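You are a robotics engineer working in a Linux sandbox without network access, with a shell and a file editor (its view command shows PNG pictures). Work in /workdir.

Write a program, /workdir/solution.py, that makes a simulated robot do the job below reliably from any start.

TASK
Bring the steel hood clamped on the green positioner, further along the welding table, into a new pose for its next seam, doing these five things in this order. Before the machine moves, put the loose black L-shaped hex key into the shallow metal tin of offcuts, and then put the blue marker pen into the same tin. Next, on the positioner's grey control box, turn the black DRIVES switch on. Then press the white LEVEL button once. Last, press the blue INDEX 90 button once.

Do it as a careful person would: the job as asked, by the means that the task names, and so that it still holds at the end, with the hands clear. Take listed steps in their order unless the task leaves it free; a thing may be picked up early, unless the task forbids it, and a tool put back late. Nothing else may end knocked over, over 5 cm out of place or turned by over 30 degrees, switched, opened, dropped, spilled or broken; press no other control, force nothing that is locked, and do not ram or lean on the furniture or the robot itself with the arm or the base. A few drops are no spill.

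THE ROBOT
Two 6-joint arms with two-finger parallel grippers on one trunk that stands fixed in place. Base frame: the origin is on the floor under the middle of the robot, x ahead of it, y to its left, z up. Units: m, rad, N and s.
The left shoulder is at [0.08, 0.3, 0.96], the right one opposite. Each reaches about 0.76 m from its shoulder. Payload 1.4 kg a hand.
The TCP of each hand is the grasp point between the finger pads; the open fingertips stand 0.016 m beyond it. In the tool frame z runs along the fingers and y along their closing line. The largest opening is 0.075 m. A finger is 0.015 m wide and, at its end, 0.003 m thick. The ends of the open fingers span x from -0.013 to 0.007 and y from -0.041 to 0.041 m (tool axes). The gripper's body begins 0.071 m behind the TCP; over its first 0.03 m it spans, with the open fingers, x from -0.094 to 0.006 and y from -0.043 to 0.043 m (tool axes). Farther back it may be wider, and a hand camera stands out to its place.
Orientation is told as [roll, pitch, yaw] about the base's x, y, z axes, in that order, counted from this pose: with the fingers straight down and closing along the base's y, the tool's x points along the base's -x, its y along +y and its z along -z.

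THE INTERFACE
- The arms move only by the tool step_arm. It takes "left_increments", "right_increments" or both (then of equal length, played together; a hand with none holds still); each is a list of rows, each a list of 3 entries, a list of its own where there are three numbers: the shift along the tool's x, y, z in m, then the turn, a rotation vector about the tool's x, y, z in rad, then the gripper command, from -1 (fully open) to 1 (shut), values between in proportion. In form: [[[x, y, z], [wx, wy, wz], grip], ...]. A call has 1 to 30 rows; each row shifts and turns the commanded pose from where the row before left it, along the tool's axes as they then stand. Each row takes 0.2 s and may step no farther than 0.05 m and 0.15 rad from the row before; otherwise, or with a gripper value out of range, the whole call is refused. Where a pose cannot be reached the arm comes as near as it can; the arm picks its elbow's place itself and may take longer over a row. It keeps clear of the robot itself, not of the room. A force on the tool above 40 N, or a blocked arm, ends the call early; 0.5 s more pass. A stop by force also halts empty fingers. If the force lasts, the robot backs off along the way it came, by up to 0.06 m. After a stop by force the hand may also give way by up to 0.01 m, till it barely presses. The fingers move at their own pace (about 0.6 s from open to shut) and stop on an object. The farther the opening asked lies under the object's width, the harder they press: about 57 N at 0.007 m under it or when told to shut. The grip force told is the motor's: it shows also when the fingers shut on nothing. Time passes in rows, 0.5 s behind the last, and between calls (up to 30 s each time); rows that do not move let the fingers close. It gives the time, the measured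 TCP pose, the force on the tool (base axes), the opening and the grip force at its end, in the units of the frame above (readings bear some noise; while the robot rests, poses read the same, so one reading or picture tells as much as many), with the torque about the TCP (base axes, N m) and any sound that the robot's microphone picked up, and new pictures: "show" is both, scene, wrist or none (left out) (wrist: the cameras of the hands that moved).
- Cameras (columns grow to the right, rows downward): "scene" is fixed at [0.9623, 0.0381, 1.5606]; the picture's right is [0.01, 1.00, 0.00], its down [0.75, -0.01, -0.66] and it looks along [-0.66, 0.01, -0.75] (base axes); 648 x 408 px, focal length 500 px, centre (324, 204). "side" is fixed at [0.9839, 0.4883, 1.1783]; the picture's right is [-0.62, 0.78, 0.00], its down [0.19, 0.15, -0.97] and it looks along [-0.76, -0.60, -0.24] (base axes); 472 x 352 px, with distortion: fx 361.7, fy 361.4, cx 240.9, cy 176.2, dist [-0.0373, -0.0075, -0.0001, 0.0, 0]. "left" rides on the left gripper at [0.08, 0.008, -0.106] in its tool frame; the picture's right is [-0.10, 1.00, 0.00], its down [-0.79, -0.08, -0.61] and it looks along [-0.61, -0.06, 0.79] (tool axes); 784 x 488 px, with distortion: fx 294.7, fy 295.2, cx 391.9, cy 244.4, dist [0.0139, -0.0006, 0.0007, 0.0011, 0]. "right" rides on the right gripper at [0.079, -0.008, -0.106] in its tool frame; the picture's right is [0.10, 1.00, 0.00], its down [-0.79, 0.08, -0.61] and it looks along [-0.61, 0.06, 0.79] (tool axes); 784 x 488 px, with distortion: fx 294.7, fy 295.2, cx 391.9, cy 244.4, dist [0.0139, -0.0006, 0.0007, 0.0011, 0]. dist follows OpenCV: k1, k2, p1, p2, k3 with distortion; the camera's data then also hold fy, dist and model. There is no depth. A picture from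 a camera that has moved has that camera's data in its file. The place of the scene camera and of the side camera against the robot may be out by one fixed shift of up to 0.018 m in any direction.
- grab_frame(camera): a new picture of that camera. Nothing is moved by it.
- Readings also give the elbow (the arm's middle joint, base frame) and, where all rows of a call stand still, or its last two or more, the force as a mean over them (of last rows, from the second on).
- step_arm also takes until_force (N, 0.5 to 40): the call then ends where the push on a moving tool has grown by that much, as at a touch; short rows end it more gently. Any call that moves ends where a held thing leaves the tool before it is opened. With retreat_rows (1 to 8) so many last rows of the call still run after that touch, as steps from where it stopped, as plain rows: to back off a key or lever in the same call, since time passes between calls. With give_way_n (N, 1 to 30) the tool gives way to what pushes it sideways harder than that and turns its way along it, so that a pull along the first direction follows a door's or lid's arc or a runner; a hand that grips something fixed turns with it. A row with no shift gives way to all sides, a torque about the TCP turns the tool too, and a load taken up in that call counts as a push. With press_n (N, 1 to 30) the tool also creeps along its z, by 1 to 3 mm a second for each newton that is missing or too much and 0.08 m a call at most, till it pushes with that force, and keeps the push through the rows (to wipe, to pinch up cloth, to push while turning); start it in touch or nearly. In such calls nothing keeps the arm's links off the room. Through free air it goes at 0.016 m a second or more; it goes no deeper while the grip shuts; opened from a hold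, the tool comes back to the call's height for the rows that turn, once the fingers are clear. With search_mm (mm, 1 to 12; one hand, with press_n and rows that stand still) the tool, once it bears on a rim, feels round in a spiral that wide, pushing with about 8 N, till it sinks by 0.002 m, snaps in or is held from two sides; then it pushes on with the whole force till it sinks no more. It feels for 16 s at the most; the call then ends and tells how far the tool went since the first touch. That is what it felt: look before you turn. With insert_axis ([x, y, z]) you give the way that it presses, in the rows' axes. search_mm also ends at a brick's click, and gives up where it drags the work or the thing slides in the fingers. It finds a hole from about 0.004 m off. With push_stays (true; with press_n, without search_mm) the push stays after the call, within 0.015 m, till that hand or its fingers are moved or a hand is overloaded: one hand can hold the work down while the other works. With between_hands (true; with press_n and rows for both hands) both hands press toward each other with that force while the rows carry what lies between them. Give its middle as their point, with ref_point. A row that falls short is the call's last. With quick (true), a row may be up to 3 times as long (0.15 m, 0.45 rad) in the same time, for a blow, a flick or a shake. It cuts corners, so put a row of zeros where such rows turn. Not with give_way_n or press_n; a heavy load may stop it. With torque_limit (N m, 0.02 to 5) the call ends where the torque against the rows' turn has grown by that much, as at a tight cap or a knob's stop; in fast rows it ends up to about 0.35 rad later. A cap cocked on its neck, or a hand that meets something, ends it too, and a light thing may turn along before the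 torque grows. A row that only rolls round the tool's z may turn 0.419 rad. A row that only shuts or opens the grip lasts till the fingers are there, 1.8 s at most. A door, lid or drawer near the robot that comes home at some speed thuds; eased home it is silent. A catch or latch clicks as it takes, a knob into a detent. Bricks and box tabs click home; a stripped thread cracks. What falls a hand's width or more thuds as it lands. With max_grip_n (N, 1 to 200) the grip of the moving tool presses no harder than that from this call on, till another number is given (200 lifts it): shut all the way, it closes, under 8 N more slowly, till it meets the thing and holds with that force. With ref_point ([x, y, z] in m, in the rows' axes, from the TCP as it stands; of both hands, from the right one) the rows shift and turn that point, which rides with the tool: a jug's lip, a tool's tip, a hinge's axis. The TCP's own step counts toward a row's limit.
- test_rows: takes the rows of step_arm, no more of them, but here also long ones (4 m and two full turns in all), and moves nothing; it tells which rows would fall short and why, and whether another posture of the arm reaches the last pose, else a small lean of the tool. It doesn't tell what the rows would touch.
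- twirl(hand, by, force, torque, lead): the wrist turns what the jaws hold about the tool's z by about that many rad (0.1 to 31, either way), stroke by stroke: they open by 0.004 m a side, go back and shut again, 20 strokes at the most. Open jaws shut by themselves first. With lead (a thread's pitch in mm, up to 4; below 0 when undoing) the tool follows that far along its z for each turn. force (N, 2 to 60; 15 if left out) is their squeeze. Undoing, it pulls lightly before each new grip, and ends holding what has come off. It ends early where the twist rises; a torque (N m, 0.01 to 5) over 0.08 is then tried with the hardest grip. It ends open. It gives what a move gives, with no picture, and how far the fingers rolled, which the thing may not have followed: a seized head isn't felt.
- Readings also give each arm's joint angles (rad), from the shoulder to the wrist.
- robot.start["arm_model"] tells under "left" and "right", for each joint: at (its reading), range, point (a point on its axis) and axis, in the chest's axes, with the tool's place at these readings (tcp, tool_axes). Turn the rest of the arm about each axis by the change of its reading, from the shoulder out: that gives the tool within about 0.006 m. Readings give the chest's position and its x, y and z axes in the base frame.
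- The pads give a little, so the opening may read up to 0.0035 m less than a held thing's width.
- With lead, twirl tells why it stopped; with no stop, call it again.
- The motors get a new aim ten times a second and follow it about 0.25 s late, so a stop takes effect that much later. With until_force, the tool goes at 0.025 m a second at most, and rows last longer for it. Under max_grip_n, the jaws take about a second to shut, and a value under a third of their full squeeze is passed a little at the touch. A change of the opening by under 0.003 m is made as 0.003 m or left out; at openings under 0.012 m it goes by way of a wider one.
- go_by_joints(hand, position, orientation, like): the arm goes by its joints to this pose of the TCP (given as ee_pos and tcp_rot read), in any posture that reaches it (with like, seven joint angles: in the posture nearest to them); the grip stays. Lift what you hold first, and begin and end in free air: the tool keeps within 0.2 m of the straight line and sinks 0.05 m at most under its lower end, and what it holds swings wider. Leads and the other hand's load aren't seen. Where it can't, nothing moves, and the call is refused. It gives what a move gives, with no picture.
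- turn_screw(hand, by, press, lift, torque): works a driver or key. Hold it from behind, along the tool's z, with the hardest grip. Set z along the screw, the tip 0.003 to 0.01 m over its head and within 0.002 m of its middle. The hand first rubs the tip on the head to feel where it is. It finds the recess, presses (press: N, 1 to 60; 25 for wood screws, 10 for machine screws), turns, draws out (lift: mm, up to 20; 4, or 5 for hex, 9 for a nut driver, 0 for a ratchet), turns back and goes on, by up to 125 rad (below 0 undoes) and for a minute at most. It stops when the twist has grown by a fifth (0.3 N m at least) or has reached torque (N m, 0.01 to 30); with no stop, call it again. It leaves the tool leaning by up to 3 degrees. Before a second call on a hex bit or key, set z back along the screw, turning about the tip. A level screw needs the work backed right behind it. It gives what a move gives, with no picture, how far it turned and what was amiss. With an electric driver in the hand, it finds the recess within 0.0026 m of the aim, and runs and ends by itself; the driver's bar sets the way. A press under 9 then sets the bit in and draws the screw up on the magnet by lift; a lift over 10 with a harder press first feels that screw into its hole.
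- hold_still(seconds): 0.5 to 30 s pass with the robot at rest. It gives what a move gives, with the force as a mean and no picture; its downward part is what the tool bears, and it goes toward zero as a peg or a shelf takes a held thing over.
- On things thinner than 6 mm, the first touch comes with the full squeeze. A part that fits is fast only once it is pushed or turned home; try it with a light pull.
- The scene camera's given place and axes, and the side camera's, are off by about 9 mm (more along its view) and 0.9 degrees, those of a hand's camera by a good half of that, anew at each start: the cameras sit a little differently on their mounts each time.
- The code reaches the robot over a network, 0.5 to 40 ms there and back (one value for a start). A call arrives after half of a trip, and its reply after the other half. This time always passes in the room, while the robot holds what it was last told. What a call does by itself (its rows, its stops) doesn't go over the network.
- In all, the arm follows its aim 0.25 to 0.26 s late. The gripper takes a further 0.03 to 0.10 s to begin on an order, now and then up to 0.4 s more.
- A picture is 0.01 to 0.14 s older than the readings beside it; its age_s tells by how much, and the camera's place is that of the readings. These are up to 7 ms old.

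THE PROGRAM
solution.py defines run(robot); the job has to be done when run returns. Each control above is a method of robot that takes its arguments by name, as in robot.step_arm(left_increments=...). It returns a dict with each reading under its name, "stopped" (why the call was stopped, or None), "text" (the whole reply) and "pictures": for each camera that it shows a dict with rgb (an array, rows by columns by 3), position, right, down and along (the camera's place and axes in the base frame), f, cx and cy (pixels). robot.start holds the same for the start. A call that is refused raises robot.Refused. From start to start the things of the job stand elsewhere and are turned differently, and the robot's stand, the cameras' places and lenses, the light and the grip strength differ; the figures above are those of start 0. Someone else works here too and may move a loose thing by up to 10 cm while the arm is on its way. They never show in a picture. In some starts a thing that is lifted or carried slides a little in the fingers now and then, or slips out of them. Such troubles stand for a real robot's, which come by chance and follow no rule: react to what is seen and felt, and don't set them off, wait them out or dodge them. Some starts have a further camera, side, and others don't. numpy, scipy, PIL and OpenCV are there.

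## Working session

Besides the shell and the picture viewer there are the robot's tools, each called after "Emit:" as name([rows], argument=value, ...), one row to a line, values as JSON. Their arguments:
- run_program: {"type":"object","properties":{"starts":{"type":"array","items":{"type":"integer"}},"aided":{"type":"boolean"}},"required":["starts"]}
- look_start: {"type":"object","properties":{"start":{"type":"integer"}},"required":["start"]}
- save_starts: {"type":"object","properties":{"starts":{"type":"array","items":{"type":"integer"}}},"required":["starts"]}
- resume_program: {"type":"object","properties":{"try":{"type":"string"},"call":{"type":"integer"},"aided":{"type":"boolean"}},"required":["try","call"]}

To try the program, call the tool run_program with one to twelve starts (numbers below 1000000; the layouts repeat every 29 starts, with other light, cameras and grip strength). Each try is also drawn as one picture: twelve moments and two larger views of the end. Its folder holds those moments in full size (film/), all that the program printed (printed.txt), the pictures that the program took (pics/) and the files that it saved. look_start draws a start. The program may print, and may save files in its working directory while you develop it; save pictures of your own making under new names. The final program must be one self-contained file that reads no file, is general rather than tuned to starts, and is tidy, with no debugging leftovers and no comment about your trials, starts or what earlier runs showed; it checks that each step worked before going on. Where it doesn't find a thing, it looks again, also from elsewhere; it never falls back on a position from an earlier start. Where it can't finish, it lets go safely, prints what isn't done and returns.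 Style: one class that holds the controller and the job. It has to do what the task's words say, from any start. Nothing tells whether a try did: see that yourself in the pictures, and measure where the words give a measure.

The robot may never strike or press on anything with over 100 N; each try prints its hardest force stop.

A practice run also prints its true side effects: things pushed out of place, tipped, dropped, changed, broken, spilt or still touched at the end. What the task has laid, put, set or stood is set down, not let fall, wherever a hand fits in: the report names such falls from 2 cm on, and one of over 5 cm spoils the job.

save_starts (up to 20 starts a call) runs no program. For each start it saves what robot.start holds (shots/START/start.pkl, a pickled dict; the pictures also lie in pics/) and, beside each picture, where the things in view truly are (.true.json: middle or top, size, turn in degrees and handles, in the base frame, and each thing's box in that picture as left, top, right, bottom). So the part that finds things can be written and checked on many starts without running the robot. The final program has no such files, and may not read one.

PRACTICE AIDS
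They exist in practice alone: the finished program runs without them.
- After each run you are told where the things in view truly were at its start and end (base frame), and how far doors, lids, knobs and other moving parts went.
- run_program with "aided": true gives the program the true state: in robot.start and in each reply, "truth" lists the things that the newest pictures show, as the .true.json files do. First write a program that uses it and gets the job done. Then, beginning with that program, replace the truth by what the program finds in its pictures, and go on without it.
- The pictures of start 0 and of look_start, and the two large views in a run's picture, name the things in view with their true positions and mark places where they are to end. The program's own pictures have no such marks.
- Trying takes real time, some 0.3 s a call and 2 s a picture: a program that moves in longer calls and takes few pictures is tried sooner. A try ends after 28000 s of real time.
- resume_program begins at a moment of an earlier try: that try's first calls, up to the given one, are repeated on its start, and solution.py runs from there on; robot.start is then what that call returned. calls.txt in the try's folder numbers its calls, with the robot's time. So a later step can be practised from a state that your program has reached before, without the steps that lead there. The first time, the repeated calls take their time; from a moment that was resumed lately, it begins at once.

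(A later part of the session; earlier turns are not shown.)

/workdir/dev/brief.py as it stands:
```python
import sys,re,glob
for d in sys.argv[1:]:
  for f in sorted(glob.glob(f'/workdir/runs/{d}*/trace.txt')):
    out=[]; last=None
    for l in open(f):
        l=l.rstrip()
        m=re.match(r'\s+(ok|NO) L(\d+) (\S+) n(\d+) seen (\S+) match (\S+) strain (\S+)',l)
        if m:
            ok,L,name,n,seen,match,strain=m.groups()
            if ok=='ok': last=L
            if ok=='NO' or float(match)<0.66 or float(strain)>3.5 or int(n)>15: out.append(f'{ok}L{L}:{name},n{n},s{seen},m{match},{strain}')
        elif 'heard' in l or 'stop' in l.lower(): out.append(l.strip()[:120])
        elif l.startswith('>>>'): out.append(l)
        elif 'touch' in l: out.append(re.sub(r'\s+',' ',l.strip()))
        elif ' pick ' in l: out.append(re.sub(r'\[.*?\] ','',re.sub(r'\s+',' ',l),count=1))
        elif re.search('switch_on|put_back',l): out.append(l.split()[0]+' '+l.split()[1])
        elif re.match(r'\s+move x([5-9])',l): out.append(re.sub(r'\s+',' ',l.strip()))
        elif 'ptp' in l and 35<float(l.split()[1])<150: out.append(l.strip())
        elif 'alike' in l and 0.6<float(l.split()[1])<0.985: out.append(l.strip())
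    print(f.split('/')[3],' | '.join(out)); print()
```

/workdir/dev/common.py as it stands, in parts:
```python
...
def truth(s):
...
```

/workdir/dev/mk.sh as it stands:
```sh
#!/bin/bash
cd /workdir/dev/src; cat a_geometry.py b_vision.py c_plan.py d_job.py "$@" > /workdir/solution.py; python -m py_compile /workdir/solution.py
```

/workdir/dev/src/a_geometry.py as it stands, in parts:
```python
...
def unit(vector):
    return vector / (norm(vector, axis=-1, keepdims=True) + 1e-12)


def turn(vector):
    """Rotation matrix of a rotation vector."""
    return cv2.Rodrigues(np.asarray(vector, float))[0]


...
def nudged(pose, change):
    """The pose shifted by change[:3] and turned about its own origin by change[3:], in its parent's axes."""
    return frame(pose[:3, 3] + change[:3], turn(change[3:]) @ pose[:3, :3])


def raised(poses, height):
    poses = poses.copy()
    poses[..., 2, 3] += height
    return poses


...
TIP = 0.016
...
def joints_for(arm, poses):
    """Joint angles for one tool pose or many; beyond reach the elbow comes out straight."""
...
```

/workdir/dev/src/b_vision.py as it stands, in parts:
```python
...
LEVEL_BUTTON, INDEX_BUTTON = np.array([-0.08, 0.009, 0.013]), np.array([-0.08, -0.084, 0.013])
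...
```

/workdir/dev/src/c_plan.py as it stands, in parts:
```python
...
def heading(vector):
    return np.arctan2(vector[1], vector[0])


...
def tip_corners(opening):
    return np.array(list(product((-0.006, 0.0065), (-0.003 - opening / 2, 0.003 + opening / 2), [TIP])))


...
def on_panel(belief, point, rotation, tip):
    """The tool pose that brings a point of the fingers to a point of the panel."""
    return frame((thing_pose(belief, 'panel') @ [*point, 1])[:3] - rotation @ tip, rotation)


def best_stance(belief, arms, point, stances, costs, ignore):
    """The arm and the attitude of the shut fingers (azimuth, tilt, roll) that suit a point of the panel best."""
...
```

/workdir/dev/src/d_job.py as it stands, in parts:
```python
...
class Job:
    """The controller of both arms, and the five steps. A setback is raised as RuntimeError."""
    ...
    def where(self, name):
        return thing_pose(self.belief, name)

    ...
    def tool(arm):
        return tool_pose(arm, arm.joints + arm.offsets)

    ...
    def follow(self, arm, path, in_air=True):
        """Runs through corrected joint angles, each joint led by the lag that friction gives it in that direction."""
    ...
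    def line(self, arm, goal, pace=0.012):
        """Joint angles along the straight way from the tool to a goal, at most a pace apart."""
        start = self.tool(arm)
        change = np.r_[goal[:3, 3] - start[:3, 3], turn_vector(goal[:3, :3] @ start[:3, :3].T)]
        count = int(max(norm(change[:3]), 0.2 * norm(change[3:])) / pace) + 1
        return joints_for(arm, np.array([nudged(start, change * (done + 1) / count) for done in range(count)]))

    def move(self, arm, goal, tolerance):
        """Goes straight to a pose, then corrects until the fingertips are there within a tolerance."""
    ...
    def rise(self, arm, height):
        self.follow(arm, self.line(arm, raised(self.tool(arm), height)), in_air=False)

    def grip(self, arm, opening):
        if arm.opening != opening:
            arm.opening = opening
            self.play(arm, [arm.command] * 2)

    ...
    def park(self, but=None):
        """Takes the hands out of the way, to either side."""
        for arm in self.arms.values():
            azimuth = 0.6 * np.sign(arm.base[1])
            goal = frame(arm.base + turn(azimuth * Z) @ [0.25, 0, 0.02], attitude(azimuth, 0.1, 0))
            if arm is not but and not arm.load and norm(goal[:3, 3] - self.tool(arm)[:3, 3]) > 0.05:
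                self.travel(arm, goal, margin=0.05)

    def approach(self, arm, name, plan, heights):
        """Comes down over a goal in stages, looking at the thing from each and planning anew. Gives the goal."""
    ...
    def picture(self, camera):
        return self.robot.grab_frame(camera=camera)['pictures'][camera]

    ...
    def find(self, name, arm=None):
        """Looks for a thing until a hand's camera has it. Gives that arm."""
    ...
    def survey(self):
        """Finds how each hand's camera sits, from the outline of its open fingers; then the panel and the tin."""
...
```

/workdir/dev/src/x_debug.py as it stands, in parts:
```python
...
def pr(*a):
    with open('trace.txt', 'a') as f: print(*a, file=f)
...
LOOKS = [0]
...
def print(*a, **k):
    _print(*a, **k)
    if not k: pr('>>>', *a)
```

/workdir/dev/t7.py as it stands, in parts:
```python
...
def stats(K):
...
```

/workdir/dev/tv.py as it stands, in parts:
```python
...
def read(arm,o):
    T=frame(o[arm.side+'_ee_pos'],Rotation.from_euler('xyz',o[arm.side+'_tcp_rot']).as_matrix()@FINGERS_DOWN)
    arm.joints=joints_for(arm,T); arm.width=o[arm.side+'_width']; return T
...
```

Emit:
run_program(starts=[1,2,3,4,7,8], aided=true)

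```text
start 1: the program ran to its end; ended at 267 s after 171 calls; force stops 0; side effects: none; picture: runs/015_start1/film.png
truly, at the start (base frame, m): hex key middle [0.47, -0.211, 0.802], turned 138.0 degrees; offcut tin middle [0.326, 0.066, 0.822], turned -118.0 degrees; marker pen middle [0.472, 0.18, 0.809], turned -72.0 degrees; drives switch middle [0.676, -0.036, 0.875], turned to 0.0 degrees (shut 0.0, open 90.0); LEVEL button middle [0.596, -0.027, 0.871], slid to -0.0 (shut 0.0, open 0.004); INDEX 90 button middle [0.596, -0.12, 0.871], slid to -0.0 (shut 0.0, open 0.004); TURN button middle [0.596, -0.257, 0.871], slid to -0.0 (shut 0.0, open 0.004); pliers middle [0.602, 0.333, 0.808], turned 12.0 degrees; TILT - button middle [0.596, -0.213, 0.871], slid to -0.0 (shut 0.0, open 0.004); steel offcut middle [0.318, 0.1, 0.807], turned -125.0 degrees; steel offcut middle [0.356, 0.083, 0.807], turned -128.0 degrees; TILT + button middle [0.596, -0.166, 0.871], slid to -0.0 (shut 0.0, open 0.004); steel offcut middle [0.296, 0.049, 0.807], turned -138.0 degrees; steel offcut middle [0.334, 0.032, 0.807], turned -95.0 degrees; red emergency stop button middle [0.687, -0.242, 0.893], slid to 0.0 (shut 0.0, open 0.008); WELD POS button middle [0.596, -0.073, 0.871], slid to -0.0 (shut 0.0, open 0.004)
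truly, at the end (base frame, m): hex key middle [0.325, 0.066, 0.812], turned -87.0 degrees; offcut tin middle [0.326, 0.066, 0.822], turned -118.0 degrees; marker pen middle [0.324, 0.062, 0.822], turned -87.0 degrees; drives switch middle [0.676, -0.036, 0.875], turned to 89.8 degrees (shut 0.0, open 90.0); LEVEL button middle [0.596, -0.027, 0.871], slid to -0.0 (shut 0.0, open 0.004); INDEX 90 button middle [0.596, -0.12, 0.871], slid to -0.0 (shut 0.0, open 0.004); steel offcut middle [0.318, 0.1, 0.807], turned -125.0 degrees; pliers middle [0.602, 0.333, 0.808], turned 12.0 degrees; steel offcut middle [0.356, 0.083, 0.807], turned -128.0 degrees; TURN button middle [0.596, -0.257, 0.871], slid to -0.0 (shut 0.0, open 0.004); steel offcut middle [0.296, 0.049, 0.807], turned -138.0 degrees; TILT - button middle [0.596, -0.213, 0.871], slid to -0.0 (shut 0.0, open 0.004); steel offcut middle [0.334, 0.032, 0.807], turned -95.0 degrees; copper gas nozzle middle [0.618, 0.657, 0.817], turned -135.0 degrees
truly, parts that move: drives switch turns from 0 (shut) to 90 (open) degrees: 0 at the start, 0 to 90 on the way, 89.8 at the end; LEVEL button slides from 0 (shut) to 4 (open) mm: -0 at the start, -0 to 4 on the way, -0 at the end; INDEX 90 button slides from 0 (shut) to 4 (open) mm: -0 at the start, -0 to 4 on the way, -0 at the end; TURN button slides from 0 (shut) to 4 (open) mm: -0 at the start, -0 to -0 on the way, -0 at the end; TILT - button slides from 0 (shut) to 4 (open) mm: -0 at the start, -0 to -0 on the way, -0 at the end; TILT + button slides from 0 (shut) to 4 (open) mm: -0 at the start, -0 to -0 on the way, -0 at the end; red emergency stop button slides from 0 (shut) to 8 (open) mm: 0 at the start, 0 to 0 on the way, 0 at the end; WELD POS button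 slides from 0 (shut) to 4 (open) mm: -0 at the start, -0 to -0 on the way, -0 at the end
Setback: the tin has moved.
Setback: the marker has moved.
All five steps are done.

start 2: the program ran to its end; ended at 226 s after 151 calls; force stops 0; side effects: none; picture: runs/015_start2/film.png
truly, at the start (base frame, m): hex key middle [0.504, -0.14, 0.802], turned -102.0 degrees; offcut tin middle [0.349, 0.032, 0.822], turned 35.0 degrees; marker pen middle [0.517, 0.142, 0.809], turned 177.0 degrees; drives switch middle [0.676, -0.036, 0.875], turned to 0.0 degrees (shut 0.0, open 90.0); LEVEL button middle [0.596, -0.027, 0.871], slid to -0.0 (shut 0.0, open 0.004); INDEX 90 button middle [0.596, -0.12, 0.871], slid to -0.0 (shut 0.0, open 0.004); TURN button middle [0.596, -0.257, 0.871], slid to -0.0 (shut 0.0, open 0.004); pliers middle [0.602, 0.333, 0.808], turned 12.0 degrees; TILT - button middle [0.596, -0.213, 0.871], slid to -0.0 (shut 0.0, open 0.004); TILT + button middle [0.596, -0.166, 0.871], slid to -0.0 (shut 0.0, open 0.004); steel offcut middle [0.357, 0.066, 0.807], turned 59.0 degrees; steel offcut middle [0.384, 0.034, 0.807], turned 16.0 degrees; red emergency stop button middle [0.687, -0.242, 0.893], slid to 0.0 (shut 0.0, open 0.008); steel offcut middle [0.314, 0.03, 0.807], turned 26.0 degrees; WELD POS button middle [0.596, -0.073, 0.871], slid to -0.0 (shut 0.0, open 0.004); steel offcut middle [0.341, -0.002, 0.807], turned 28.0 degrees
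truly, at the end (base frame, m): hex key middle [0.349, 0.034, 0.812], turned -113.0 degrees; offcut tin middle [0.349, 0.032, 0.822], turned 35.0 degrees; marker pen middle [0.35, 0.035, 0.822], turned -176.0 degrees; drives switch middle [0.676, -0.036, 0.875], turned to 89.9 degrees (shut 0.0, open 90.0); LEVEL button middle [0.596, -0.027, 0.871], slid to -0.0 (shut 0.0, open 0.004); INDEX 90 button middle [0.596, -0.12, 0.871], slid to -0.0 (shut 0.0, open 0.004); TURN button middle [0.596, -0.257, 0.871], slid to -0.0 (shut 0.0, open 0.004); TILT - button middle [0.596, -0.213, 0.871], slid to -0.0 (shut 0.0, open 0.004); pliers middle [0.602, 0.333, 0.808], turned 12.0 degrees; TILT + button middle [0.596, -0.166, 0.871], slid to -0.0 (shut 0.0, open 0.004); steel offcut middle [0.357, 0.066, 0.807], turned 59.0 degrees; red emergency stop button middle [0.687, -0.242, 0.893], slid to 0.0 (shut 0.0, open 0.008)
truly, parts that move: drives switch turns from 0 (shut) to 90 (open) degrees: 0 at the start, 0 to 89.9 on the way, 89.9 at the end; LEVEL button slides from 0 (shut) to 4 (open) mm: -0 at the start, -0 to 4 on the way, -0 at the end; INDEX 90 button slides from 0 (shut) to 4 (open) mm: -0 at the start, -0 to 4 on the way, -0 at the end; TURN button slides from 0 (shut) to 4 (open) mm: -0 at the start, -0 to -0 on the way, -0 at the end; TILT - button slides from 0 (shut) to 4 (open) mm: -0 at the start, -0 to -0 on the way, -0 at the end; TILT + button slides from 0 (shut) to 4 (open) mm: -0 at the start, -0 to -0 on the way, -0 at the end; red emergency stop button slides from 0 (shut) to 8 (open) mm: 0 at the start, 0 to 0 on the way, 0 at the end; WELD POS button slides from 0 (shut) to 4 (open) mm: -0 at the start, -0 to -0 on the way, -0 at the end
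All five steps are done.

start 3: the program ran to its end; ended at 246 s after 159 calls; force stops 0; side effects: none; picture: runs/015_start3/film.png
truly, at the start (base frame, m): hex key middle [0.272, -0.115, 0.802], turned -34.0 degrees; offcut tin middle [0.484, 0.041, 0.822], turned -120.0 degrees; marker pen middle [0.33, 0.276, 0.809], turned 97.0 degrees; drives switch middle [0.676, -0.036, 0.875], turned to 0.0 degrees (shut 0.0, open 90.0); LEVEL button middle [0.596, -0.027, 0.871], slid to -0.0 (shut 0.0, open 0.004); INDEX 90 button middle [0.596, -0.12, 0.871], slid to -0.0 (shut 0.0, open 0.004); TURN button middle [0.596, -0.257, 0.871], slid to -0.0 (shut 0.0, open 0.004); TILT - button middle [0.596, -0.213, 0.871], slid to -0.0 (shut 0.0, open 0.004); pliers middle [0.602, 0.333, 0.808], turned 12.0 degrees; TILT + button middle [0.596, -0.166, 0.871], slid to -0.0 (shut 0.0, open 0.004); steel offcut middle [0.477, 0.075, 0.807], turned -127.0 degrees; steel offcut middle [0.515, 0.057, 0.807], turned -130.0 degrees; steel offcut middle [0.453, 0.025, 0.807], turned -140.0 degrees; red emergency stop button middle [0.687, -0.242, 0.893], slid to 0.0 (shut 0.0, open 0.008); WELD POS button middle [0.596, -0.073, 0.871], slid to -0.0 (shut 0.0, open 0.004); steel offcut middle [0.491, 0.007, 0.807], turned -96.0 degrees
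truly, at the end (base frame, m): hex key middle [0.49, 0.047, 0.81], turned 44.0 degrees; offcut tin middle [0.484, 0.041, 0.822], turned -120.0 degrees; marker pen middle [0.481, 0.04, 0.823], turned 90.0 degrees; drives switch middle [0.676, -0.036, 0.875], turned to 90.0 degrees (shut 0.0, open 90.0); LEVEL button middle [0.596, -0.027, 0.871], slid to -0.0 (shut 0.0, open 0.004); INDEX 90 button middle [0.596, -0.12, 0.871], slid to -0.0 (shut 0.0, open 0.004); TURN button middle [0.596, -0.257, 0.871], slid to -0.0 (shut 0.0, open 0.004); pliers middle [0.602, 0.333, 0.808], turned 12.0 degrees; TILT - button middle [0.596, -0.213, 0.871], slid to -0.0 (shut 0.0, open 0.004); TILT + button middle [0.596, -0.166, 0.871], slid to -0.0 (shut 0.0, open 0.004)
truly, parts that move: drives switch turns from 0 (shut) to 90 (open) degrees: 0 at the start, 0 to 90 on the way, 90 at the end; LEVEL button slides from 0 (shut) to 4 (open) mm: -0 at the start, -0 to 4 on the way, -0 at the end; INDEX 90 button slides from 0 (shut) to 4 (open) mm: -0 at the start, -0 to 4 on the way, -0 at the end; TURN button slides from 0 (shut) to 4 (open) mm: -0 at the start, -0 to -0 on the way, -0 at the end; TILT - button slides from 0 (shut) to 4 (open) mm: -0 at the start, -0 to -0 on the way, -0 at the end; TILT + button slides from 0 (shut) to 4 (open) mm: -0 at the start, -0 to -0 on the way, -0 at the end; red emergency stop button slides from 0 (shut) to 8 (open) mm: 0 at the start, 0 to 0 on the way, 0 at the end; WELD POS button slides from 0 (shut) to 4 (open) mm: -0 at the start, -0 to -0 on the way, -0 at the end
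All five steps are done.

start 4: the program ran to its end; ended at 243 s after 162 calls; force stops 0; side effects: none; picture: runs/015_start4/film.png
truly, at the start (base frame, m): hex key middle [0.33, -0.271, 0.802], turned 144.0 degrees; offcut tin middle [0.469, -0.042, 0.822], turned 79.0 degrees; marker pen middle [0.328, 0.089, 0.809], turned -30.0 degrees; drives switch middle [0.676, -0.086, 0.875], turned to 0.0 degrees (shut 0.0, open 90.0); LEVEL button middle [0.596, -0.077, 0.871], slid to -0.0 (shut 0.0, open 0.004); INDEX 90 button middle [0.596, -0.17, 0.871], slid to -0.0 (shut 0.0, open 0.004); TURN button middle [0.596, -0.307, 0.871], slid to -0.0 (shut 0.0, open 0.004); TILT - button middle [0.596, -0.262, 0.871], slid to -0.0 (shut 0.0, open 0.004); pliers middle [0.602, 0.283, 0.808], turned 12.0 degrees; TILT + button middle [0.596, -0.216, 0.871], slid to -0.0 (shut 0.0, open 0.004); steel offcut middle [0.445, -0.067, 0.807], turned 69.0 degrees; steel offcut middle [0.487, -0.072, 0.807], turned 72.0 degrees; WELD POS button middle [0.596, -0.123, 0.871], slid to -0.0 (shut 0.0, open 0.004); red emergency stop button middle [0.687, -0.292, 0.893], slid to 0.0 (shut 0.0, open 0.008); steel offcut middle [0.451, -0.012, 0.807], turned 103.0 degrees; steel offcut middle [0.493, -0.017, 0.807], turned 59.0 degrees
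truly, at the end (base frame, m): hex key middle [0.47, -0.052, 0.812], turned 111.0 degrees; offcut tin middle [0.469, -0.042, 0.822], turned 79.0 degrees; marker pen middle [0.466, -0.038, 0.822], turned -70.0 degrees; drives switch middle [0.676, -0.086, 0.875], turned to 90.0 degrees (shut 0.0, open 90.0); LEVEL button middle [0.596, -0.077, 0.871], slid to -0.0 (shut 0.0, open 0.004); INDEX 90 button middle [0.596, -0.17, 0.871], slid to -0.0 (shut 0.0, open 0.004); TURN button middle [0.596, -0.307, 0.871], slid to -0.0 (shut 0.0, open 0.004); TILT - button middle [0.596, -0.262, 0.871], slid to -0.0 (shut 0.0, open 0.004); pliers middle [0.602, 0.283, 0.808], turned 12.0 degrees; TILT + button middle [0.596, -0.216, 0.871], slid to -0.0 (shut 0.0, open 0.004); copper gas nozzle middle [0.618, 0.607, 0.817], turned -135.0 degrees
truly, parts that move: drives switch turns from 0 (shut) to 90 (open) degrees: 0 at the start, 0 to 90 on the way, 90 at the end; LEVEL button slides from 0 (shut) to 4 (open) mm: -0 at the start, -0 to 4 on the way, -0 at the end; INDEX 90 button slides from 0 (shut) to 4 (open) mm: -0 at the start, -0 to 4 on the way, -0 at the end; TURN button slides from 0 (shut) to 4 (open) mm: -0 at the start, -0 to -0 on the way, -0 at the end; TILT - button slides from 0 (shut) to 4 (open) mm: -0 at the start, -0 to -0 on the way, -0 at the end; TILT + button slides from 0 (shut) to 4 (open) mm: -0 at the start, -0 to -0 on the way, -0 at the end; WELD POS button slides from 0 (shut) to 4 (open) mm: -0 at the start, -0 to -0 on the way, -0 at the end; red emergency stop button slides from 0 (shut) to 8 (open) mm: 0 at the start, 0 to 0 on the way, 0 at the end
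Setback: the key has moved.
All five steps are done.

start 7: the program ran to its end; ended at 258 s after 163 calls; force stops 0; side effects: none; picture: runs/015_start7/film.png
truly, at the start (base frame, m): hex key middle [0.405, -0.094, 0.802], turned 125.0 degrees; offcut tin middle [0.323, 0.072, 0.822], turned 89.0 degrees; marker pen middle [0.516, 0.15, 0.809], turned 45.0 degrees; drives switch middle [0.676, -0.036, 0.875], turned to 0.0 degrees (shut 0.0, open 90.0); LEVEL button middle [0.596, -0.027, 0.871], slid to -0.0 (shut 0.0, open 0.004); INDEX 90 button middle [0.596, -0.12, 0.871], slid to -0.0 (shut 0.0, open 0.004); TURN button middle [0.596, -0.257, 0.871], slid to -0.0 (shut 0.0, open 0.004); pliers middle [0.602, 0.333, 0.808], turned 12.0 degrees; TILT - button middle [0.596, -0.213, 0.871], slid to -0.0 (shut 0.0, open 0.004); steel offcut middle [0.342, 0.101, 0.807], turned 69.0 degrees; steel offcut middle [0.3, 0.098, 0.807], turned 113.0 degrees; TILT + button middle [0.596, -0.166, 0.871], slid to -0.0 (shut 0.0, open 0.004); steel offcut middle [0.346, 0.046, 0.807], turned 82.0 degrees; steel offcut middle [0.304, 0.043, 0.807], turned 79.0 degrees; red emergency stop button middle [0.687, -0.242, 0.893], slid to 0.0 (shut 0.0, open 0.008); WELD POS button middle [0.596, -0.073, 0.871], slid to -0.0 (shut 0.0, open 0.004)
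truly, at the end (base frame, m): hex key middle [0.325, 0.077, 0.812], turned 59.0 degrees; offcut tin middle [0.323, 0.072, 0.822], turned 89.0 degrees; marker pen middle [0.327, 0.074, 0.822], turned 58.0 degrees; drives switch middle [0.676, -0.036, 0.875], turned to 89.9 degrees (shut 0.0, open 90.0); LEVEL button middle [0.596, -0.027, 0.871], slid to -0.0 (shut 0.0, open 0.004); INDEX 90 button middle [0.596, -0.12, 0.871], slid to -0.0 (shut 0.0, open 0.004); steel offcut middle [0.3, 0.098, 0.807], turned 113.0 degrees; steel offcut middle [0.342, 0.101, 0.807], turned 69.0 degrees; TURN button middle [0.596, -0.257, 0.871], slid to -0.0 (shut 0.0, open 0.004); pliers middle [0.602, 0.333, 0.808], turned 12.0 degrees; TILT - button middle [0.596, -0.213, 0.871], slid to -0.0 (shut 0.0, open 0.004); steel offcut middle [0.304, 0.043, 0.807], turned 79.0 degrees; steel offcut middle [0.346, 0.046, 0.807], turned 82.0 degrees; TILT + button middle [0.596, -0.166, 0.871], slid to -0.0 (shut 0.0, open 0.004); copper gas nozzle middle [0.618, 0.657, 0.817], turned -135.0 degrees
truly, parts that move: drives switch turns from 0 (shut) to 90 (open) degrees: 0 at the start, 0 to 89.9 on the way, 89.9 at the end; LEVEL button slides from 0 (shut) to 4 (open) mm: -0 at the start, -0 to 4 on the way, -0 at the end; INDEX 90 button slides from 0 (shut) to 4 (open) mm: -0 at the start, -0 to 4 on the way, -0 at the end; TURN button slides from 0 (shut) to 4 (open) mm: -0 at the start, -0 to -0 on the way, -0 at the end; TILT - button slides from 0 (shut) to 4 (open) mm: -0 at the start, -0 to -0 on the way, -0 at the end; TILT + button slides from 0 (shut) to 4 (open) mm: -0 at the start, -0 to -0 on the way, -0 at the end; red emergency stop button slides from 0 (shut) to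 8 (open) mm: 0 at the start, 0 to 0 on the way, 0 at the end; WELD POS button slides from 0 (shut) to 4 (open) mm: -0 at the start, -0 to -0 on the way, -0 at the end
Setback: the tin has moved.
Setback: the tin has moved.
Setback: the tin has moved.
Setback: the tin has moved.
All five steps are done.

start 8: the program ran to its end; ended at 208 s after 138 calls; force stops 0; side effects: none; picture: runs/015_start8/film.png
truly, at the start (base frame, m): hex key middle [0.393, -0.255, 0.802], turned 1.0 degrees; offcut tin middle [0.444, -0.003, 0.822], turned 6.0 degrees; marker pen middle [0.343, 0.126, 0.809], turned 11.0 degrees; drives switch middle [0.676, -0.036, 0.875], turned to 0.0 degrees (shut 0.0, open 90.0); LEVEL button middle [0.596, -0.027, 0.871], slid to -0.0 (shut 0.0, open 0.004); INDEX 90 button middle [0.596, -0.12, 0.871], slid to -0.0 (shut 0.0, open 0.004); TURN button middle [0.596, -0.257, 0.871], slid to -0.0 (shut 0.0, open 0.004); pliers middle [0.602, 0.333, 0.808], turned 12.0 degrees; TILT - button middle [0.596, -0.213, 0.871], slid to -0.0 (shut 0.0, open 0.004); TILT + button middle [0.596, -0.166, 0.871], slid to -0.0 (shut 0.0, open 0.004); steel offcut middle [0.421, -0.029, 0.807], turned -1.0 degrees; red emergency stop button middle [0.687, -0.242, 0.893], slid to 0.0 (shut 0.0, open 0.008); steel offcut middle [0.467, 0.023, 0.807], turned 30.0 degrees; steel offcut middle [0.413, 0.012, 0.807], turned -3.0 degrees; steel offcut middle [0.475, -0.018, 0.807], turned -13.0 degrees; WELD POS button middle [0.596, -0.073, 0.871], slid to -0.0 (shut 0.0, open 0.004)
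truly, at the end (base frame, m): hex key middle [0.446, -0.002, 0.811], turned -8.0 degrees; offcut tin middle [0.444, -0.003, 0.822], turned 6.0 degrees; marker pen middle [0.45, 0.0, 0.823], turned -27.0 degrees; drives switch middle [0.676, -0.036, 0.875], turned to 90.0 degrees (shut 0.0, open 90.0); LEVEL button middle [0.596, -0.027, 0.871], slid to -0.0 (shut 0.0, open 0.004); INDEX 90 button middle [0.596, -0.12, 0.871], slid to -0.0 (shut 0.0, open 0.004); pliers middle [0.602, 0.333, 0.808], turned 12.0 degrees; TURN button middle [0.596, -0.257, 0.871], slid to -0.0 (shut 0.0, open 0.004); TILT - button middle [0.596, -0.213, 0.871], slid to -0.0 (shut 0.0, open 0.004)
truly, parts that move: drives switch turns from 0 (shut) to 90 (open) degrees: 0 at the start, 0 to 90 on the way, 90 at the end; LEVEL button slides from 0 (shut) to 4 (open) mm: -0 at the start, -0 to 4 on the way, -0 at the end; INDEX 90 button slides from 0 (shut) to 4 (open) mm: -0 at the start, -0 to 4 on the way, -0 at the end; TURN button slides from 0 (shut) to 4 (open) mm: -0 at the start, -0 to -0 on the way, -0 at the end; TILT - button slides from 0 (shut) to 4 (open) mm: -0 at the start, -0 to -0 on the way, -0 at the end; TILT + button slides from 0 (shut) to 4 (open) mm: -0 at the start, -0 to -0 on the way, -0 at the end; red emergency stop button slides from 0 (shut) to 8 (open) mm: 0 at the start, 0 to 0 on the way, 0 at the end; WELD POS button slides from 0 (shut) to 4 (open) mm: -0 at the start, -0 to -0 on the way, -0 at the end
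All five steps are done.
```

```bash
cd /workdir; python dev/brief.py 015 | sed 's/ | t [0-9.]* \[.heard: click.\]/ c/g'; grep -B2 "tin has moved" runs/015_start7/trace.txt runs/015_start1/trace.txt | cut -c22-165
```

```text
015_start1 NOL6:tin,n25,s0.70,m1.00,0.9 | NOL7:tin,n25,s0.69,m1.00,0.9 | NOL9:tin,n25,s0.27,m0.49,0.1 | NOL10:tin,n25,s0.91,m0.14,1.6 | NOL11:tin,n25,s0.50,m0.43,0.5 | 85.2 pick right key [180. 30. 0.] | touch [ 0.1 -1.2 1. ] [-1.0, 0.7, 9.8] | okL18:key(held),n15,s0.57,m0.62,1.9 | >>> Setback: the tin has moved. | okL21:key(held),n15,s0.61,m0.51,0.6 | 150.1 pick left marker [ 0. 10. 0.] | NOL27:marker,n15,s1.00,m0.00,0.0 | NOL27:marker,n1,s1.00,m0.00,0.0 | >>> Setback: the marker has moved. | 163.0 pick left marker [ 0. 10. 0.] | touch [ 1. -0.7 -1.2] [-0.6, -0.2, 3.5] | 190.3 switch_on c | 222.4 switch_on c c | >>> All five steps are done.

015_start2 okL6:panel,n1,s0.76,m0.88,4.4 | 61.5 pick right key [180. 30. 0.] | touch [ 1.1 1. -0.5] [2.1, -0.8, 8.9] | 110.3 pick left marker [180. 15. 0.] | touch [ 0.3 -1.1 -0.9] [-3.8, 1.7, 3.1] | 151.5 switch_on c | 179.2 switch_on c | move x7 [-0.7 0.1 0. ] elbow 0.72 c | >>> All five steps are done.

015_start3 NOL9:key,n5,s1.00,m0.60,0.7 | NOL10:key,n5,s0.48,m0.33,0.9 | 72.6 pick right key [ 0. 25. 0.] | touch [-0.5 -0.5 0.2] [-3.9, -4.0, 16.9] | 119.8 pick left marker [180. 25. 0.] | touch [-0.9 -0.2 0. ] [-2.0, 2.1, 15.6] | 167.2 switch_on c | 192.9 switch_on | move x6 [ 0.3 0.5 -0.3] elbow 0.73 c | move x7 [0.1 0.4 1.4] elbow 0.74 c | >>> All five steps are done.

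015_start4 61.7 pick right key [180. 20. 0.] | NOL11:key,n15,s1.00,m0.05,2.6 | NOL11:key,n1,s1.00,m0.04,2.5 | >>> Setback: the key has moved. | NOL12:key,n15,s1.00,m0.97,6.2 | NOL12:key,n1,s1.00,m0.97,6.2 | 75.5 pick right key [180. 15. 0.] | touch [ 0.6 -0.4 -0.2] [1.4, 1.0, 13.4] | 133.8 pick right marker [180. 15. -10.] | touch [0.8 0.6 0.8] [3.4, 3.5, 8.8] | 164.5 switch_on c | 197.3 switch_on c c | >>> All five steps are done.

015_start7 66.8 pick right key [0. 5. 0.] | touch [-0.3 0.3 -0.6] [1.6, 0.2, 5.8] | >>> Setback: the tin has moved. | >>> Setback: the tin has moved. | >>> Setback: the tin has moved. | >>> Setback: the tin has moved. | 147.4 pick left marker [ 0. 15. 0.] | touch [ 0.8 0.3 -1.7] [-1.3, 0.5, 2.6] | 172.7 switch_on c | 208.3 switch_on c | move x5 [ 0.5 -1.2 -0.8] elbow 0.70 c | >>> All five steps are done.

015_start8 55.8 pick right key [ 0. 15. 0.] | touch [ 0.2 -0.3 0.8] [-1.5, -0.7, 13.6] | 99.8 pick left marker [ 0. 15. 0.] | touch [-0.6 -0.7 -0.7] [0.6, 0.1, 5.8] | 140.8 switch_on c | 162.9 switch_on | t 181.2 ['heard: click, click'] c | >>> All five steps are done.

.txt-   ok L13 key(held) n1 seen 0.18 match 1.00 strain 0.3 [-15.9  15.6  14. ] [177.  -9. 179.] ([0.325, 0.08, 0.892], 74.0) 0.0s
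.txt-   ok L13 tin n1 seen 0.82 match 1.00 strain 1.8 [322.   73.  844.9] [ 0. -0. 89.] ([0.323, 0.072, 0.822], 89.0) 0.0s
.txt:>>> Setback: the tin has moved.

.txt-   ok L15 key(held) n1 seen 0.18 match 1.00 strain 0.2 [-16.   15.7  13.6] [177.  -9. 179.] ([0.325, 0.077, 0.895], 73.0) 0.0s
.txt-   ok L15 tin n1 seen 0.82 match 1.00 strain 1.1 [322.3  71.4 844.9] [ 0. -0. 89.] ([0.323, 0.072, 0.822], 89.0) 0.0s
.txt:>>> Setback: the tin has moved.

.txt-   ok L17 key(held) n1 seen 0.18 match 1.00 strain 0.2 [-14.4  15.5  13.5] [177.  -8. 179.] ([0.324, 0.08, 0.895], 73.0) 0.0s
.txt-   ok L17 tin n1 seen 0.83 match 1.00 strain 0.6 [322.3  70.7 844.9] [ 0. -0. 89.] ([0.323, 0.072, 0.822], 89.0) 0.0s
.txt:>>> Setback: the tin has moved.

.txt-   ok L19 key(held) n1 seen 0.18 match 1.00 strain 0.1 [-15.6  15.5  13.1] [176.  -9. 179.] ([0.325, 0.077, 0.894], 74.0) 0.0s
.txt-   ok L19 tin n1 seen 0.83 match 1.00 strain 0.9 [322.3  70.8 844.9] [ 0. -0. 89.] ([0.323, 0.072, 0.822], 89.0) 0.0s
.txt:>>> Setback: the tin has moved.

.txt-   ok L19 key(held) n1 seen 0.60 match 0.90 strain 2.0 [  1.4 -15.4  19.4] [-178.   33.    1.] ([0.321, 0.056, 0.893], -116.0) 0.0s
.txt-   ok L19 tin n1 seen 0.89 match 0.98 strain 1.6 [333.1  70.2 844.8] [ 0. -0. 62.] ([0.326, 0.066, 0.822], -118.0) 0.0s
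.txt:>>> Setback: the tin has moved.
```

```bash
cd /workdir; grep -B8 -A3 "click, click" runs/015_start8/trace.txt | cut -c1-150; grep -n "" runs/015_start8/calls.txt | sed -n '108,118p' | cut -c1-420; ls runs/015_start8 | head -5; cat runs/015_start8/printed.txt | tail -3
```

```text
   ptp 236
   display 236 [90.0]
   alike 1.000 > 0.85
   grip 0.000 -> 0.0000
   ok L34 panel n1 seen 0.33 match 1.00 strain 1.6 [686.7 -25.3 861.8] [-0.  0.  1.] ([0.676, -0.036, 0.875], None) 0.0s
   move x1 [ 1.2 -0.6 -0.7] elbow 0.66
   ok L35 panel n1 seen 0.28 match 1.00 strain 0.5 [686.  -25.3 861.8] [-0.  0.  1.] ([0.676, -0.036, 0.875], None) 0.0s
   move x1 [ 1.3  0.4 -0.2] elbow 0.72
   t 181.2 ['heard: click, click']
182.3 press []
182.3 find ['panel', 'right']
   ok L36 panel n1 seen 0.47 match 0.97 strain 1.7 [686.5 -27.2 861.8] [-0.  0.  1.] ([0.676, -0.036, 0.875], None) 0.0s
108:108 177.7 s step_arm
109:109 177.8 s grab_frame
110:110 179.0 s step_arm
111:111 179.0 s grab_frame
112:112 180.0 s step_arm
113:113 181.2 s step_arm
114:114 182.3 s step_arm
115:115 184.3 s step_arm
116:116 184.3 s grab_frame
117:117 184.5 s grab_frame
118:118 186.6 s hold_still
calls.txt
film
film.png
look001.pkl
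look002.pkl
All five steps are done.
```

```bash
cd /workdir/dev; cat > src/e_press.py <<'E'


def run(robot):
    j = Job(robot); j.survey(); rng = np.random.default_rng(1); stats = {}
    for place, nm in ((LEVEL_BUTTON, 'LEVEL button'), (INDEX_BUTTON, 'INDEX 90 button')):
        arm = j.arms['left' if j.where('panel')[1, 3] + place[1] > 0 else 'right']
        outward = unit(((j.where('panel') @ [*place, 1])[:3] - arm.base) * [1, 1, 0])
        j.find('panel', arm)
        stances = np.radians(list(product((-15, 0, 15), range(0, 62, 3), range(-110, 111, 10))))
        costs = abs(stances - [0, 0, np.pi / 2]) @ [0.5, 2, 0.1]
        _, rotation = best_stance(j.belief, [arm], place + 0.002 * Z, stances + heading(outward) * X, costs, ['buttons'])
        tip = np.average(tip_corners(0), 0, np.exp((TIP - tip_corners(0) @ rotation[2]) / 0.001))
        j.grip(arm, 0)
        goal0 = j.approach(arm, 'panel', lambda: on_panel(j.belief, place - 0.002 * outward, rotation, tip), (0.05, 0.02))
        for rep in range(REPS):
            for kind, (touch, depths, slant) in KINDS.items():
                goal = nudged(goal0, np.r_[rng.uniform(-.002, .002, 3), 0, 0, 0])
                try:
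                    j.move(arm, raised(goal, 0.02), 0.003); j.move(arm, raised(goal, 0.008), 0.0015); log = []
                    n = lambda: sum(l.count('click') for l in j.reply['text'].splitlines() if l.startswith('heard'))
                    if touch is not None:
                        j.follow(arm, j.line(arm, raised(goal, -touch), 0.005), in_air=False); log.append(n())
                    j.follow(arm, joints_for(arm, np.array([nudged(raised(goal, -0.004), np.r_[-d * 1e-3 * (Z + slant * outward), 0, 0, 0]) for d in depths])), in_air=False); log.append(n())
                    off = ((j.tool(arm) - goal0) @ [*tip, 1])[:3] @ turn(heading(outward) * Z) * 1e3
                    now = next((t['now'] for t in j.reply.get('truth') or [] if t['name'] == nm), None)
                    j.follow(arm, j.line(arm, raised(goal, 0.03), 0.02), in_air=False); log.append(n())
                except RuntimeError as e:
                    pr(kind, e); log = [9]; off = np.zeros(3); j.rise(arm, 0.03)
                pr('PRESS', nm[:5], kind, log, off.round(1), now)
                stats.setdefault((nm[:5], kind), []).append((sum(log), off))
        j.rise(arm, 0.05)
    for k, v in stats.items():
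        pr('STAT', k, ''.join(str(c) for c, _ in v), np.mean([o for _, o in v], 0).round(1), np.std([o for _, o in v], 0).round(1))
    j.park()
REPS = 10
KINDS = {'A': (None, (0, 16, 32), .3), 'D': (.003, (32,), .3), 'C': (None, (-8, -4, 0, 4, 8, 12, 16, 20, 24, 28, 32), .3), 'B': (None, (32,), .3)}
E
./mk.sh x_debug.py e_press.py
```

```text
(no output)
```

Emit:
run_program(starts=[8,17], aided=true)

```text
start 8: the program ran to its end; ended at 530 s after 514 calls; force stops 5, the hardest at 40 N; side effects: none; picture: runs/016_start8/film.png
truly, at the start (base frame, m): hex key middle [0.393, -0.255, 0.802], turned 1.0 degrees; offcut tin middle [0.444, -0.003, 0.822], turned 6.0 degrees; marker pen middle [0.343, 0.126, 0.809], turned 11.0 degrees; drives switch middle [0.676, -0.036, 0.875], turned to 0.0 degrees (shut 0.0, open 90.0); LEVEL button middle [0.596, -0.027, 0.871], slid to -0.0 (shut 0.0, open 0.004); INDEX 90 button middle [0.596, -0.12, 0.871], slid to -0.0 (shut 0.0, open 0.004); TURN button middle [0.596, -0.257, 0.871], slid to -0.0 (shut 0.0, open 0.004); pliers middle [0.602, 0.333, 0.808], turned 12.0 degrees; TILT - button middle [0.596, -0.213, 0.871], slid to -0.0 (shut 0.0, open 0.004); TILT + button middle [0.596, -0.166, 0.871], slid to -0.0 (shut 0.0, open 0.004); steel offcut middle [0.421, -0.029, 0.807], turned -1.0 degrees; red emergency stop button middle [0.687, -0.242, 0.893], slid to 0.0 (shut 0.0, open 0.008); steel offcut middle [0.467, 0.023, 0.807], turned 30.0 degrees; steel offcut middle [0.413, 0.012, 0.807], turned -3.0 degrees; steel offcut middle [0.475, -0.018, 0.807], turned -13.0 degrees; WELD POS button middle [0.596, -0.073, 0.871], slid to -0.0 (shut 0.0, open 0.004)
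truly, at the end (base frame, m): hex key middle [0.393, -0.255, 0.802], turned 1.0 degrees; offcut tin middle [0.444, -0.003, 0.822], turned 6.0 degrees; marker pen middle [0.343, 0.126, 0.809], turned 11.0 degrees; drives switch middle [0.676, -0.036, 0.875], turned to 0.0 degrees (shut 0.0, open 90.0); LEVEL button middle [0.596, -0.027, 0.871], slid to -0.0 (shut 0.0, open 0.004); INDEX 90 button middle [0.596, -0.12, 0.871], slid to -0.0 (shut 0.0, open 0.004); pliers middle [0.602, 0.333, 0.808], turned 12.0 degrees; TURN button middle [0.596, -0.257, 0.871], slid to -0.0 (shut 0.0, open 0.004); TILT - button middle [0.596, -0.213, 0.871], slid to -0.0 (shut 0.0, open 0.004)
truly, parts that move: drives switch turns from 0 (shut) to 90 (open) degrees: 0 at the start, 0 to 0 on the way, 0 at the end; LEVEL button slides from 0 (shut) to 4 (open) mm: -0 at the start, -0 to 4 on the way, -0 at the end; INDEX 90 button slides from 0 (shut) to 4 (open) mm: -0 at the start, -0 to 4 on the way, -0 at the end; TURN button slides from 0 (shut) to 4 (open) mm: -0 at the start, -0 to -0 on the way, -0 at the end; TILT - button slides from 0 (shut) to 4 (open) mm: -0 at the start, -0 to -0 on the way, -0 at the end; TILT + button slides from 0 (shut) to 4 (open) mm: -0 at the start, -0 to -0 on the way, -0 at the end; red emergency stop button slides from 0 (shut) to 8 (open) mm: 0 at the start, 0 to 0 on the way, 0 at the end; WELD POS button slides from 0 (shut) to 4 (open) mm: -0 at the start, -0 to -0 on the way, -0 at the end

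start 17: the program ran to its end; ended at 616 s after 578 calls; force stops 10, the hardest at 40 N; side effects: none; picture: runs/016_start17/film.png
truly, at the start (base frame, m): hex key middle [0.422, -0.116, 0.802], turned 25.0 degrees; offcut tin middle [0.405, 0.049, 0.822], turned -122.0 degrees; marker pen middle [0.538, 0.193, 0.809], turned 99.0 degrees; drives switch middle [0.726, 0.014, 0.875], turned to 0.0 degrees (shut 0.0, open 90.0); LEVEL button middle [0.646, 0.023, 0.871], slid to -0.0 (shut 0.0, open 0.004); INDEX 90 button middle [0.646, -0.07, 0.871], slid to -0.0 (shut 0.0, open 0.004); steel offcut middle [0.399, 0.083, 0.807], turned -129.0 degrees; steel offcut middle [0.436, 0.064, 0.807], turned -131.0 degrees; TURN button middle [0.646, -0.207, 0.871], slid to -0.0 (shut 0.0, open 0.004); pliers middle [0.652, 0.383, 0.808], turned 12.0 degrees; steel offcut middle [0.374, 0.034, 0.807], turned -141.0 degrees; TILT - button middle [0.646, -0.163, 0.871], slid to -0.0 (shut 0.0, open 0.004); steel offcut middle [0.411, 0.015, 0.807], turned -98.0 degrees; TILT + button middle [0.646, -0.116, 0.871], slid to -0.0 (shut 0.0, open 0.004); red emergency stop button middle [0.737, -0.192, 0.893], slid to 0.0 (shut 0.0, open 0.008); WELD POS button middle [0.646, -0.023, 0.871], slid to -0.0 (shut 0.0, open 0.004)
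truly, at the end (base frame, m): hex key middle [0.422, -0.116, 0.802], turned 25.0 degrees; offcut tin middle [0.405, 0.049, 0.822], turned -122.0 degrees; marker pen middle [0.538, 0.193, 0.809], turned 99.0 degrees; drives switch middle [0.726, 0.014, 0.875], turned to 0.0 degrees (shut 0.0, open 90.0); LEVEL button middle [0.646, 0.023, 0.871], slid to -0.0 (shut 0.0, open 0.004); INDEX 90 button middle [0.646, -0.07, 0.871], slid to -0.0 (shut 0.0, open 0.004); pliers middle [0.652, 0.383, 0.808], turned 12.0 degrees; steel offcut middle [0.399, 0.083, 0.807], turned -129.0 degrees; steel offcut middle [0.436, 0.064, 0.807], turned -131.0 degrees
truly, parts that move: drives switch turns from 0 (shut) to 90 (open) degrees: 0 at the start, 0 to 0 on the way, 0 at the end; LEVEL button slides from 0 (shut) to 4 (open) mm: -0 at the start, -0 to 4 on the way, -0 at the end; INDEX 90 button slides from 0 (shut) to 4 (open) mm: -0 at the start, -0 to 4 on the way, -0 at the end; TURN button slides from 0 (shut) to 4 (open) mm: -0 at the start, -0 to -0 on the way, -0 at the end; TILT - button slides from 0 (shut) to 4 (open) mm: -0 at the start, -0 to -0 on the way, -0 at the end; TILT + button slides from 0 (shut) to 4 (open) mm: -0 at the start, -0 to -0 on the way, -0 at the end; red emergency stop button slides from 0 (shut) to 8 (open) mm: 0 at the start, 0 to 0 on the way, 0 at the end; WELD POS button slides from 0 (shut) to 4 (open) mm: -0 at the start, -0 to -0 on the way, -0 at the end
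```

```bash
cd /workdir; grep -h STAT runs/016*/trace.txt; grep -h PRESS runs/016*/trace.txt | grep -v "\[1, 0\]\|\[0, 1, 0\]" | head -20
```

```text
STAT ('LEVEL', 'A') 1111111122 [ 2.4 -0.1 -3.7] [1.4 1.6 0.5]
STAT ('LEVEL', 'D') 1111911121 [ 2.2  0.1 -3.3] [2.2 1.4 1.3]
STAT ('LEVEL', 'C') 0113119101 [ 3.2 -0.9 -2.6] [1.7 1.  2.1]
STAT ('LEVEL', 'B') 9191119101 [ 1.4 -0.1 -1.9] [1.6 1.  1.8]
STAT ('INDEX', 'A') 9121111111 [ 1.7  0.5 -3. ] [1.3 0.9 1.1]
STAT ('INDEX', 'D') 1111119111 [ 2.2  0.6 -2.9] [1.  1.1 1. ]
STAT ('INDEX', 'C') 1111111111 [ 2.6 -0.4 -3.6] [1.3 0.8 0.4]
STAT ('INDEX', 'B') 1199911111 [ 2.   0.1 -2.2] [2.  0.5 1.5]
STAT ('LEVEL', 'A') 1111111111 [ 1.4  0.4 -4.3] [1.3 1.9 0.4]
STAT ('LEVEL', 'D') 1191111111 [ 1.2  0.5 -3.7] [1.6 0.9 1.3]
STAT ('LEVEL', 'C') 1111111111 [ 2.1 -0.7 -4.5] [1.8 0.9 0.3]
STAT ('LEVEL', 'B') 1191119111 [ 1.4  0.3 -3.4] [1.5 1.  1.7]
STAT ('INDEX', 'A') 1111111111 [-0.2  0.2 -4.4] [1.5 1.1 0.2]
STAT ('INDEX', 'D') 1111111111 [ 0.7  0.4 -4.1] [1.  1.2 0.3]
STAT ('INDEX', 'C') 1111111111 [ 2.2  0.  -4.4] [1.2 1.  0.2]
STAT ('INDEX', 'B') 1111119119 [ 0.3 -0.1 -3.3] [1.  0.7 1.7]
PRESS LEVEL C [0, 0] [ 5.1 -0.1  0.8] 0.0001
PRESS LEVEL B [9] [0. 0. 0.] 0.0001
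PRESS LEVEL D [1, 0, 0] [ 3.9 -0.9 -4.8] 0.0036
PRESS LEVEL B [9] [0. 0. 0.] 0.0036
PRESS LEVEL C [3, 0] [ 2.9 -1.6 -3.9] 0.004
PRESS LEVEL D [9] [0. 0. 0.] 0.004
PRESS LEVEL C [9] [0. 0. 0.] 0.004
PRESS LEVEL B [9] [0. 0. 0.] 0.004
PRESS LEVEL A [2, 0] [ 0.1 -0.5 -3.2] 0.004
PRESS LEVEL D [1, 1, 0] [ 5.6  3.  -4.4] 0.004
PRESS LEVEL C [0, 0] [5.3 0.2 0.9] -0.0
PRESS LEVEL B [0, 0] [5.2 0.5 1. ] -0.0
PRESS LEVEL A [2, 0] [ 3.4 -1.7 -2.7] 0.0034
PRESS INDEX A [9] [0. 0. 0.] 0.0039
PRESS INDEX A [2, 0] [ 2.4  0.9 -3. ] 0.0038
PRESS INDEX D [1, 0, 0] [ 3.1  1.3 -3.1] 0.004
PRESS INDEX B [9] [0. 0. 0.] 0.004
PRESS INDEX B [9] [0. 0. 0.] 0.004
PRESS INDEX D [1, 0, 0] [ 1.9  1.2 -3.3] 0.0038
PRESS INDEX B [9] [0. 0. 0.] 0.004
```

```bash
cd /workdir/dev; python - <<'E'
s=open('src/e_press.py').read()
s=s.replace("((LEVEL_BUTTON, 'LEVEL button'), (INDEX_BUTTON, 'INDEX 90 button'))","((LEVEL_BUTTON, 'LEVEL button'),)")
s=s.replace("goal = nudged(goal0, np.r_[rng.uniform(-.002, .002, 3), 0, 0, 0])","goal = nudged(goal0, np.r_[turn(heading(outward) * Z) @ [OFFS[rep] * 1e-3, 0, 0], 0, 0, 0])")
s=s.replace("                    j.follow(arm, j.line(arm, raised(goal, 0.03), 0.02)","                    j.picture(arm.side); pr('  L', LOOKS[0], OFFS[rep], j.reply[arm.side + '_wrist_force'])\n                    j.follow(arm, j.line(arm, raised(goal, 0.03), 0.02)")
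s=s[:s.index("REPS = 10")]+"OFFS = [-8, -6, -4, -2, 0, 2, 4, 6]; REPS = 8\nKINDS = {'C': (None, (-8, -4, 0, 4, 8, 12, 16, 20, 24, 28, 32), .3)}\n"
open('src/e_press2.py','w').write(s)
E
./mk.sh x_debug.py e_press2.py; python - <<'E'
import sys; sys.path.insert(0,'/workdir/dev')
from common import *
print(truth(8)['LEVEL button'],truth(8)['INDEX 90 button'])
E
```

```text
{'name': 'LEVEL button', 'centre': [0.596, -0.027, 0.871], 'handles': [[0.596, -0.027, 0.875]], 'moves': 'slides', 'axis': [0.0, 0.0, -1.0], 'now': -0.0, 'shut_open': [0.0, 0.004], 'box': [301, 304, 312, 315]} {'name': 'INDEX 90 button', 'centre': [0.596, -0.12, 0.871], 'handles': [[0.596, -0.12, 0.875]], 'moves': 'slides', 'axis': [0.0, 0.0, -1.0], 'now': -0.0, 'shut_open': [0.0, 0.004], 'box': [254, 296, 266, 306]}
```

Emit:
run_program(starts=[8], aided=true)

```text
start 8: the program ran to its end; ended at 138 s after 97 calls; force stops 0; side effects: none; picture: runs/017_start8/film.png
truly, at the start (base frame, m): hex key middle [0.393, -0.255, 0.802], turned 1.0 degrees; offcut tin middle [0.444, -0.003, 0.822], turned 6.0 degrees; marker pen middle [0.343, 0.126, 0.809], turned 11.0 degrees; drives switch middle [0.676, -0.036, 0.875], turned to 0.0 degrees (shut 0.0, open 90.0); LEVEL button middle [0.596, -0.027, 0.871], slid to -0.0 (shut 0.0, open 0.004); INDEX 90 button middle [0.596, -0.12, 0.871], slid to -0.0 (shut 0.0, open 0.004); TURN button middle [0.596, -0.257, 0.871], slid to -0.0 (shut 0.0, open 0.004); pliers middle [0.602, 0.333, 0.808], turned 12.0 degrees; TILT - button middle [0.596, -0.213, 0.871], slid to -0.0 (shut 0.0, open 0.004); TILT + button middle [0.596, -0.166, 0.871], slid to -0.0 (shut 0.0, open 0.004); steel offcut middle [0.421, -0.029,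 0.807], turned -1.0 degrees; red emergency stop button middle [0.687, -0.242, 0.893], slid to 0.0 (shut 0.0, open 0.008); steel offcut middle [0.467, 0.023, 0.807], turned 30.0 degrees; steel offcut middle [0.413, 0.012, 0.807], turned -3.0 degrees; steel offcut middle [0.475, -0.018, 0.807], turned -13.0 degrees; WELD POS button middle [0.596, -0.073, 0.871], slid to -0.0 (shut 0.0, open 0.004)
truly, at the end (base frame, m): hex key middle [0.393, -0.255, 0.802], turned 1.0 degrees; offcut tin middle [0.444, -0.003, 0.822], turned 6.0 degrees; marker pen middle [0.343, 0.126, 0.809], turned 11.0 degrees; drives switch middle [0.676, -0.036, 0.875], turned to 0.0 degrees (shut 0.0, open 90.0); LEVEL button middle [0.596, -0.027, 0.871], slid to -0.0 (shut 0.0, open 0.004); INDEX 90 button middle [0.596, -0.12, 0.871], slid to -0.0 (shut 0.0, open 0.004); pliers middle [0.602, 0.333, 0.808], turned 12.0 degrees; TURN button middle [0.596, -0.257, 0.871], slid to -0.0 (shut 0.0, open 0.004); TILT - button middle [0.596, -0.213, 0.871], slid to -0.0 (shut 0.0, open 0.004)
truly, parts that move: drives switch turns from 0 (shut) to 90 (open) degrees: 0 at the start, 0 to 0 on the way, 0 at the end; LEVEL button slides from 0 (shut) to 4 (open) mm: -0 at the start, -0 to 4 on the way, -0 at the end; INDEX 90 button slides from 0 (shut) to 4 (open) mm: -0 at the start, -0 to -0 on the way, -0 at the end; TURN button slides from 0 (shut) to 4 (open) mm: -0 at the start, -0 to -0 on the way, -0 at the end; TILT - button slides from 0 (shut) to 4 (open) mm: -0 at the start, -0 to -0 on the way, -0 at the end; TILT + button slides from 0 (shut) to 4 (open) mm: -0 at the start, -0 to -0 on the way, -0 at the end; red emergency stop button slides from 0 (shut) to 8 (open) mm: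 0 at the start, 0 to 0 on the way, 0 at the end; WELD POS button slides from 0 (shut) to 4 (open) mm: -0 at the start, -0 to -0 on the way, -0 at the end
```

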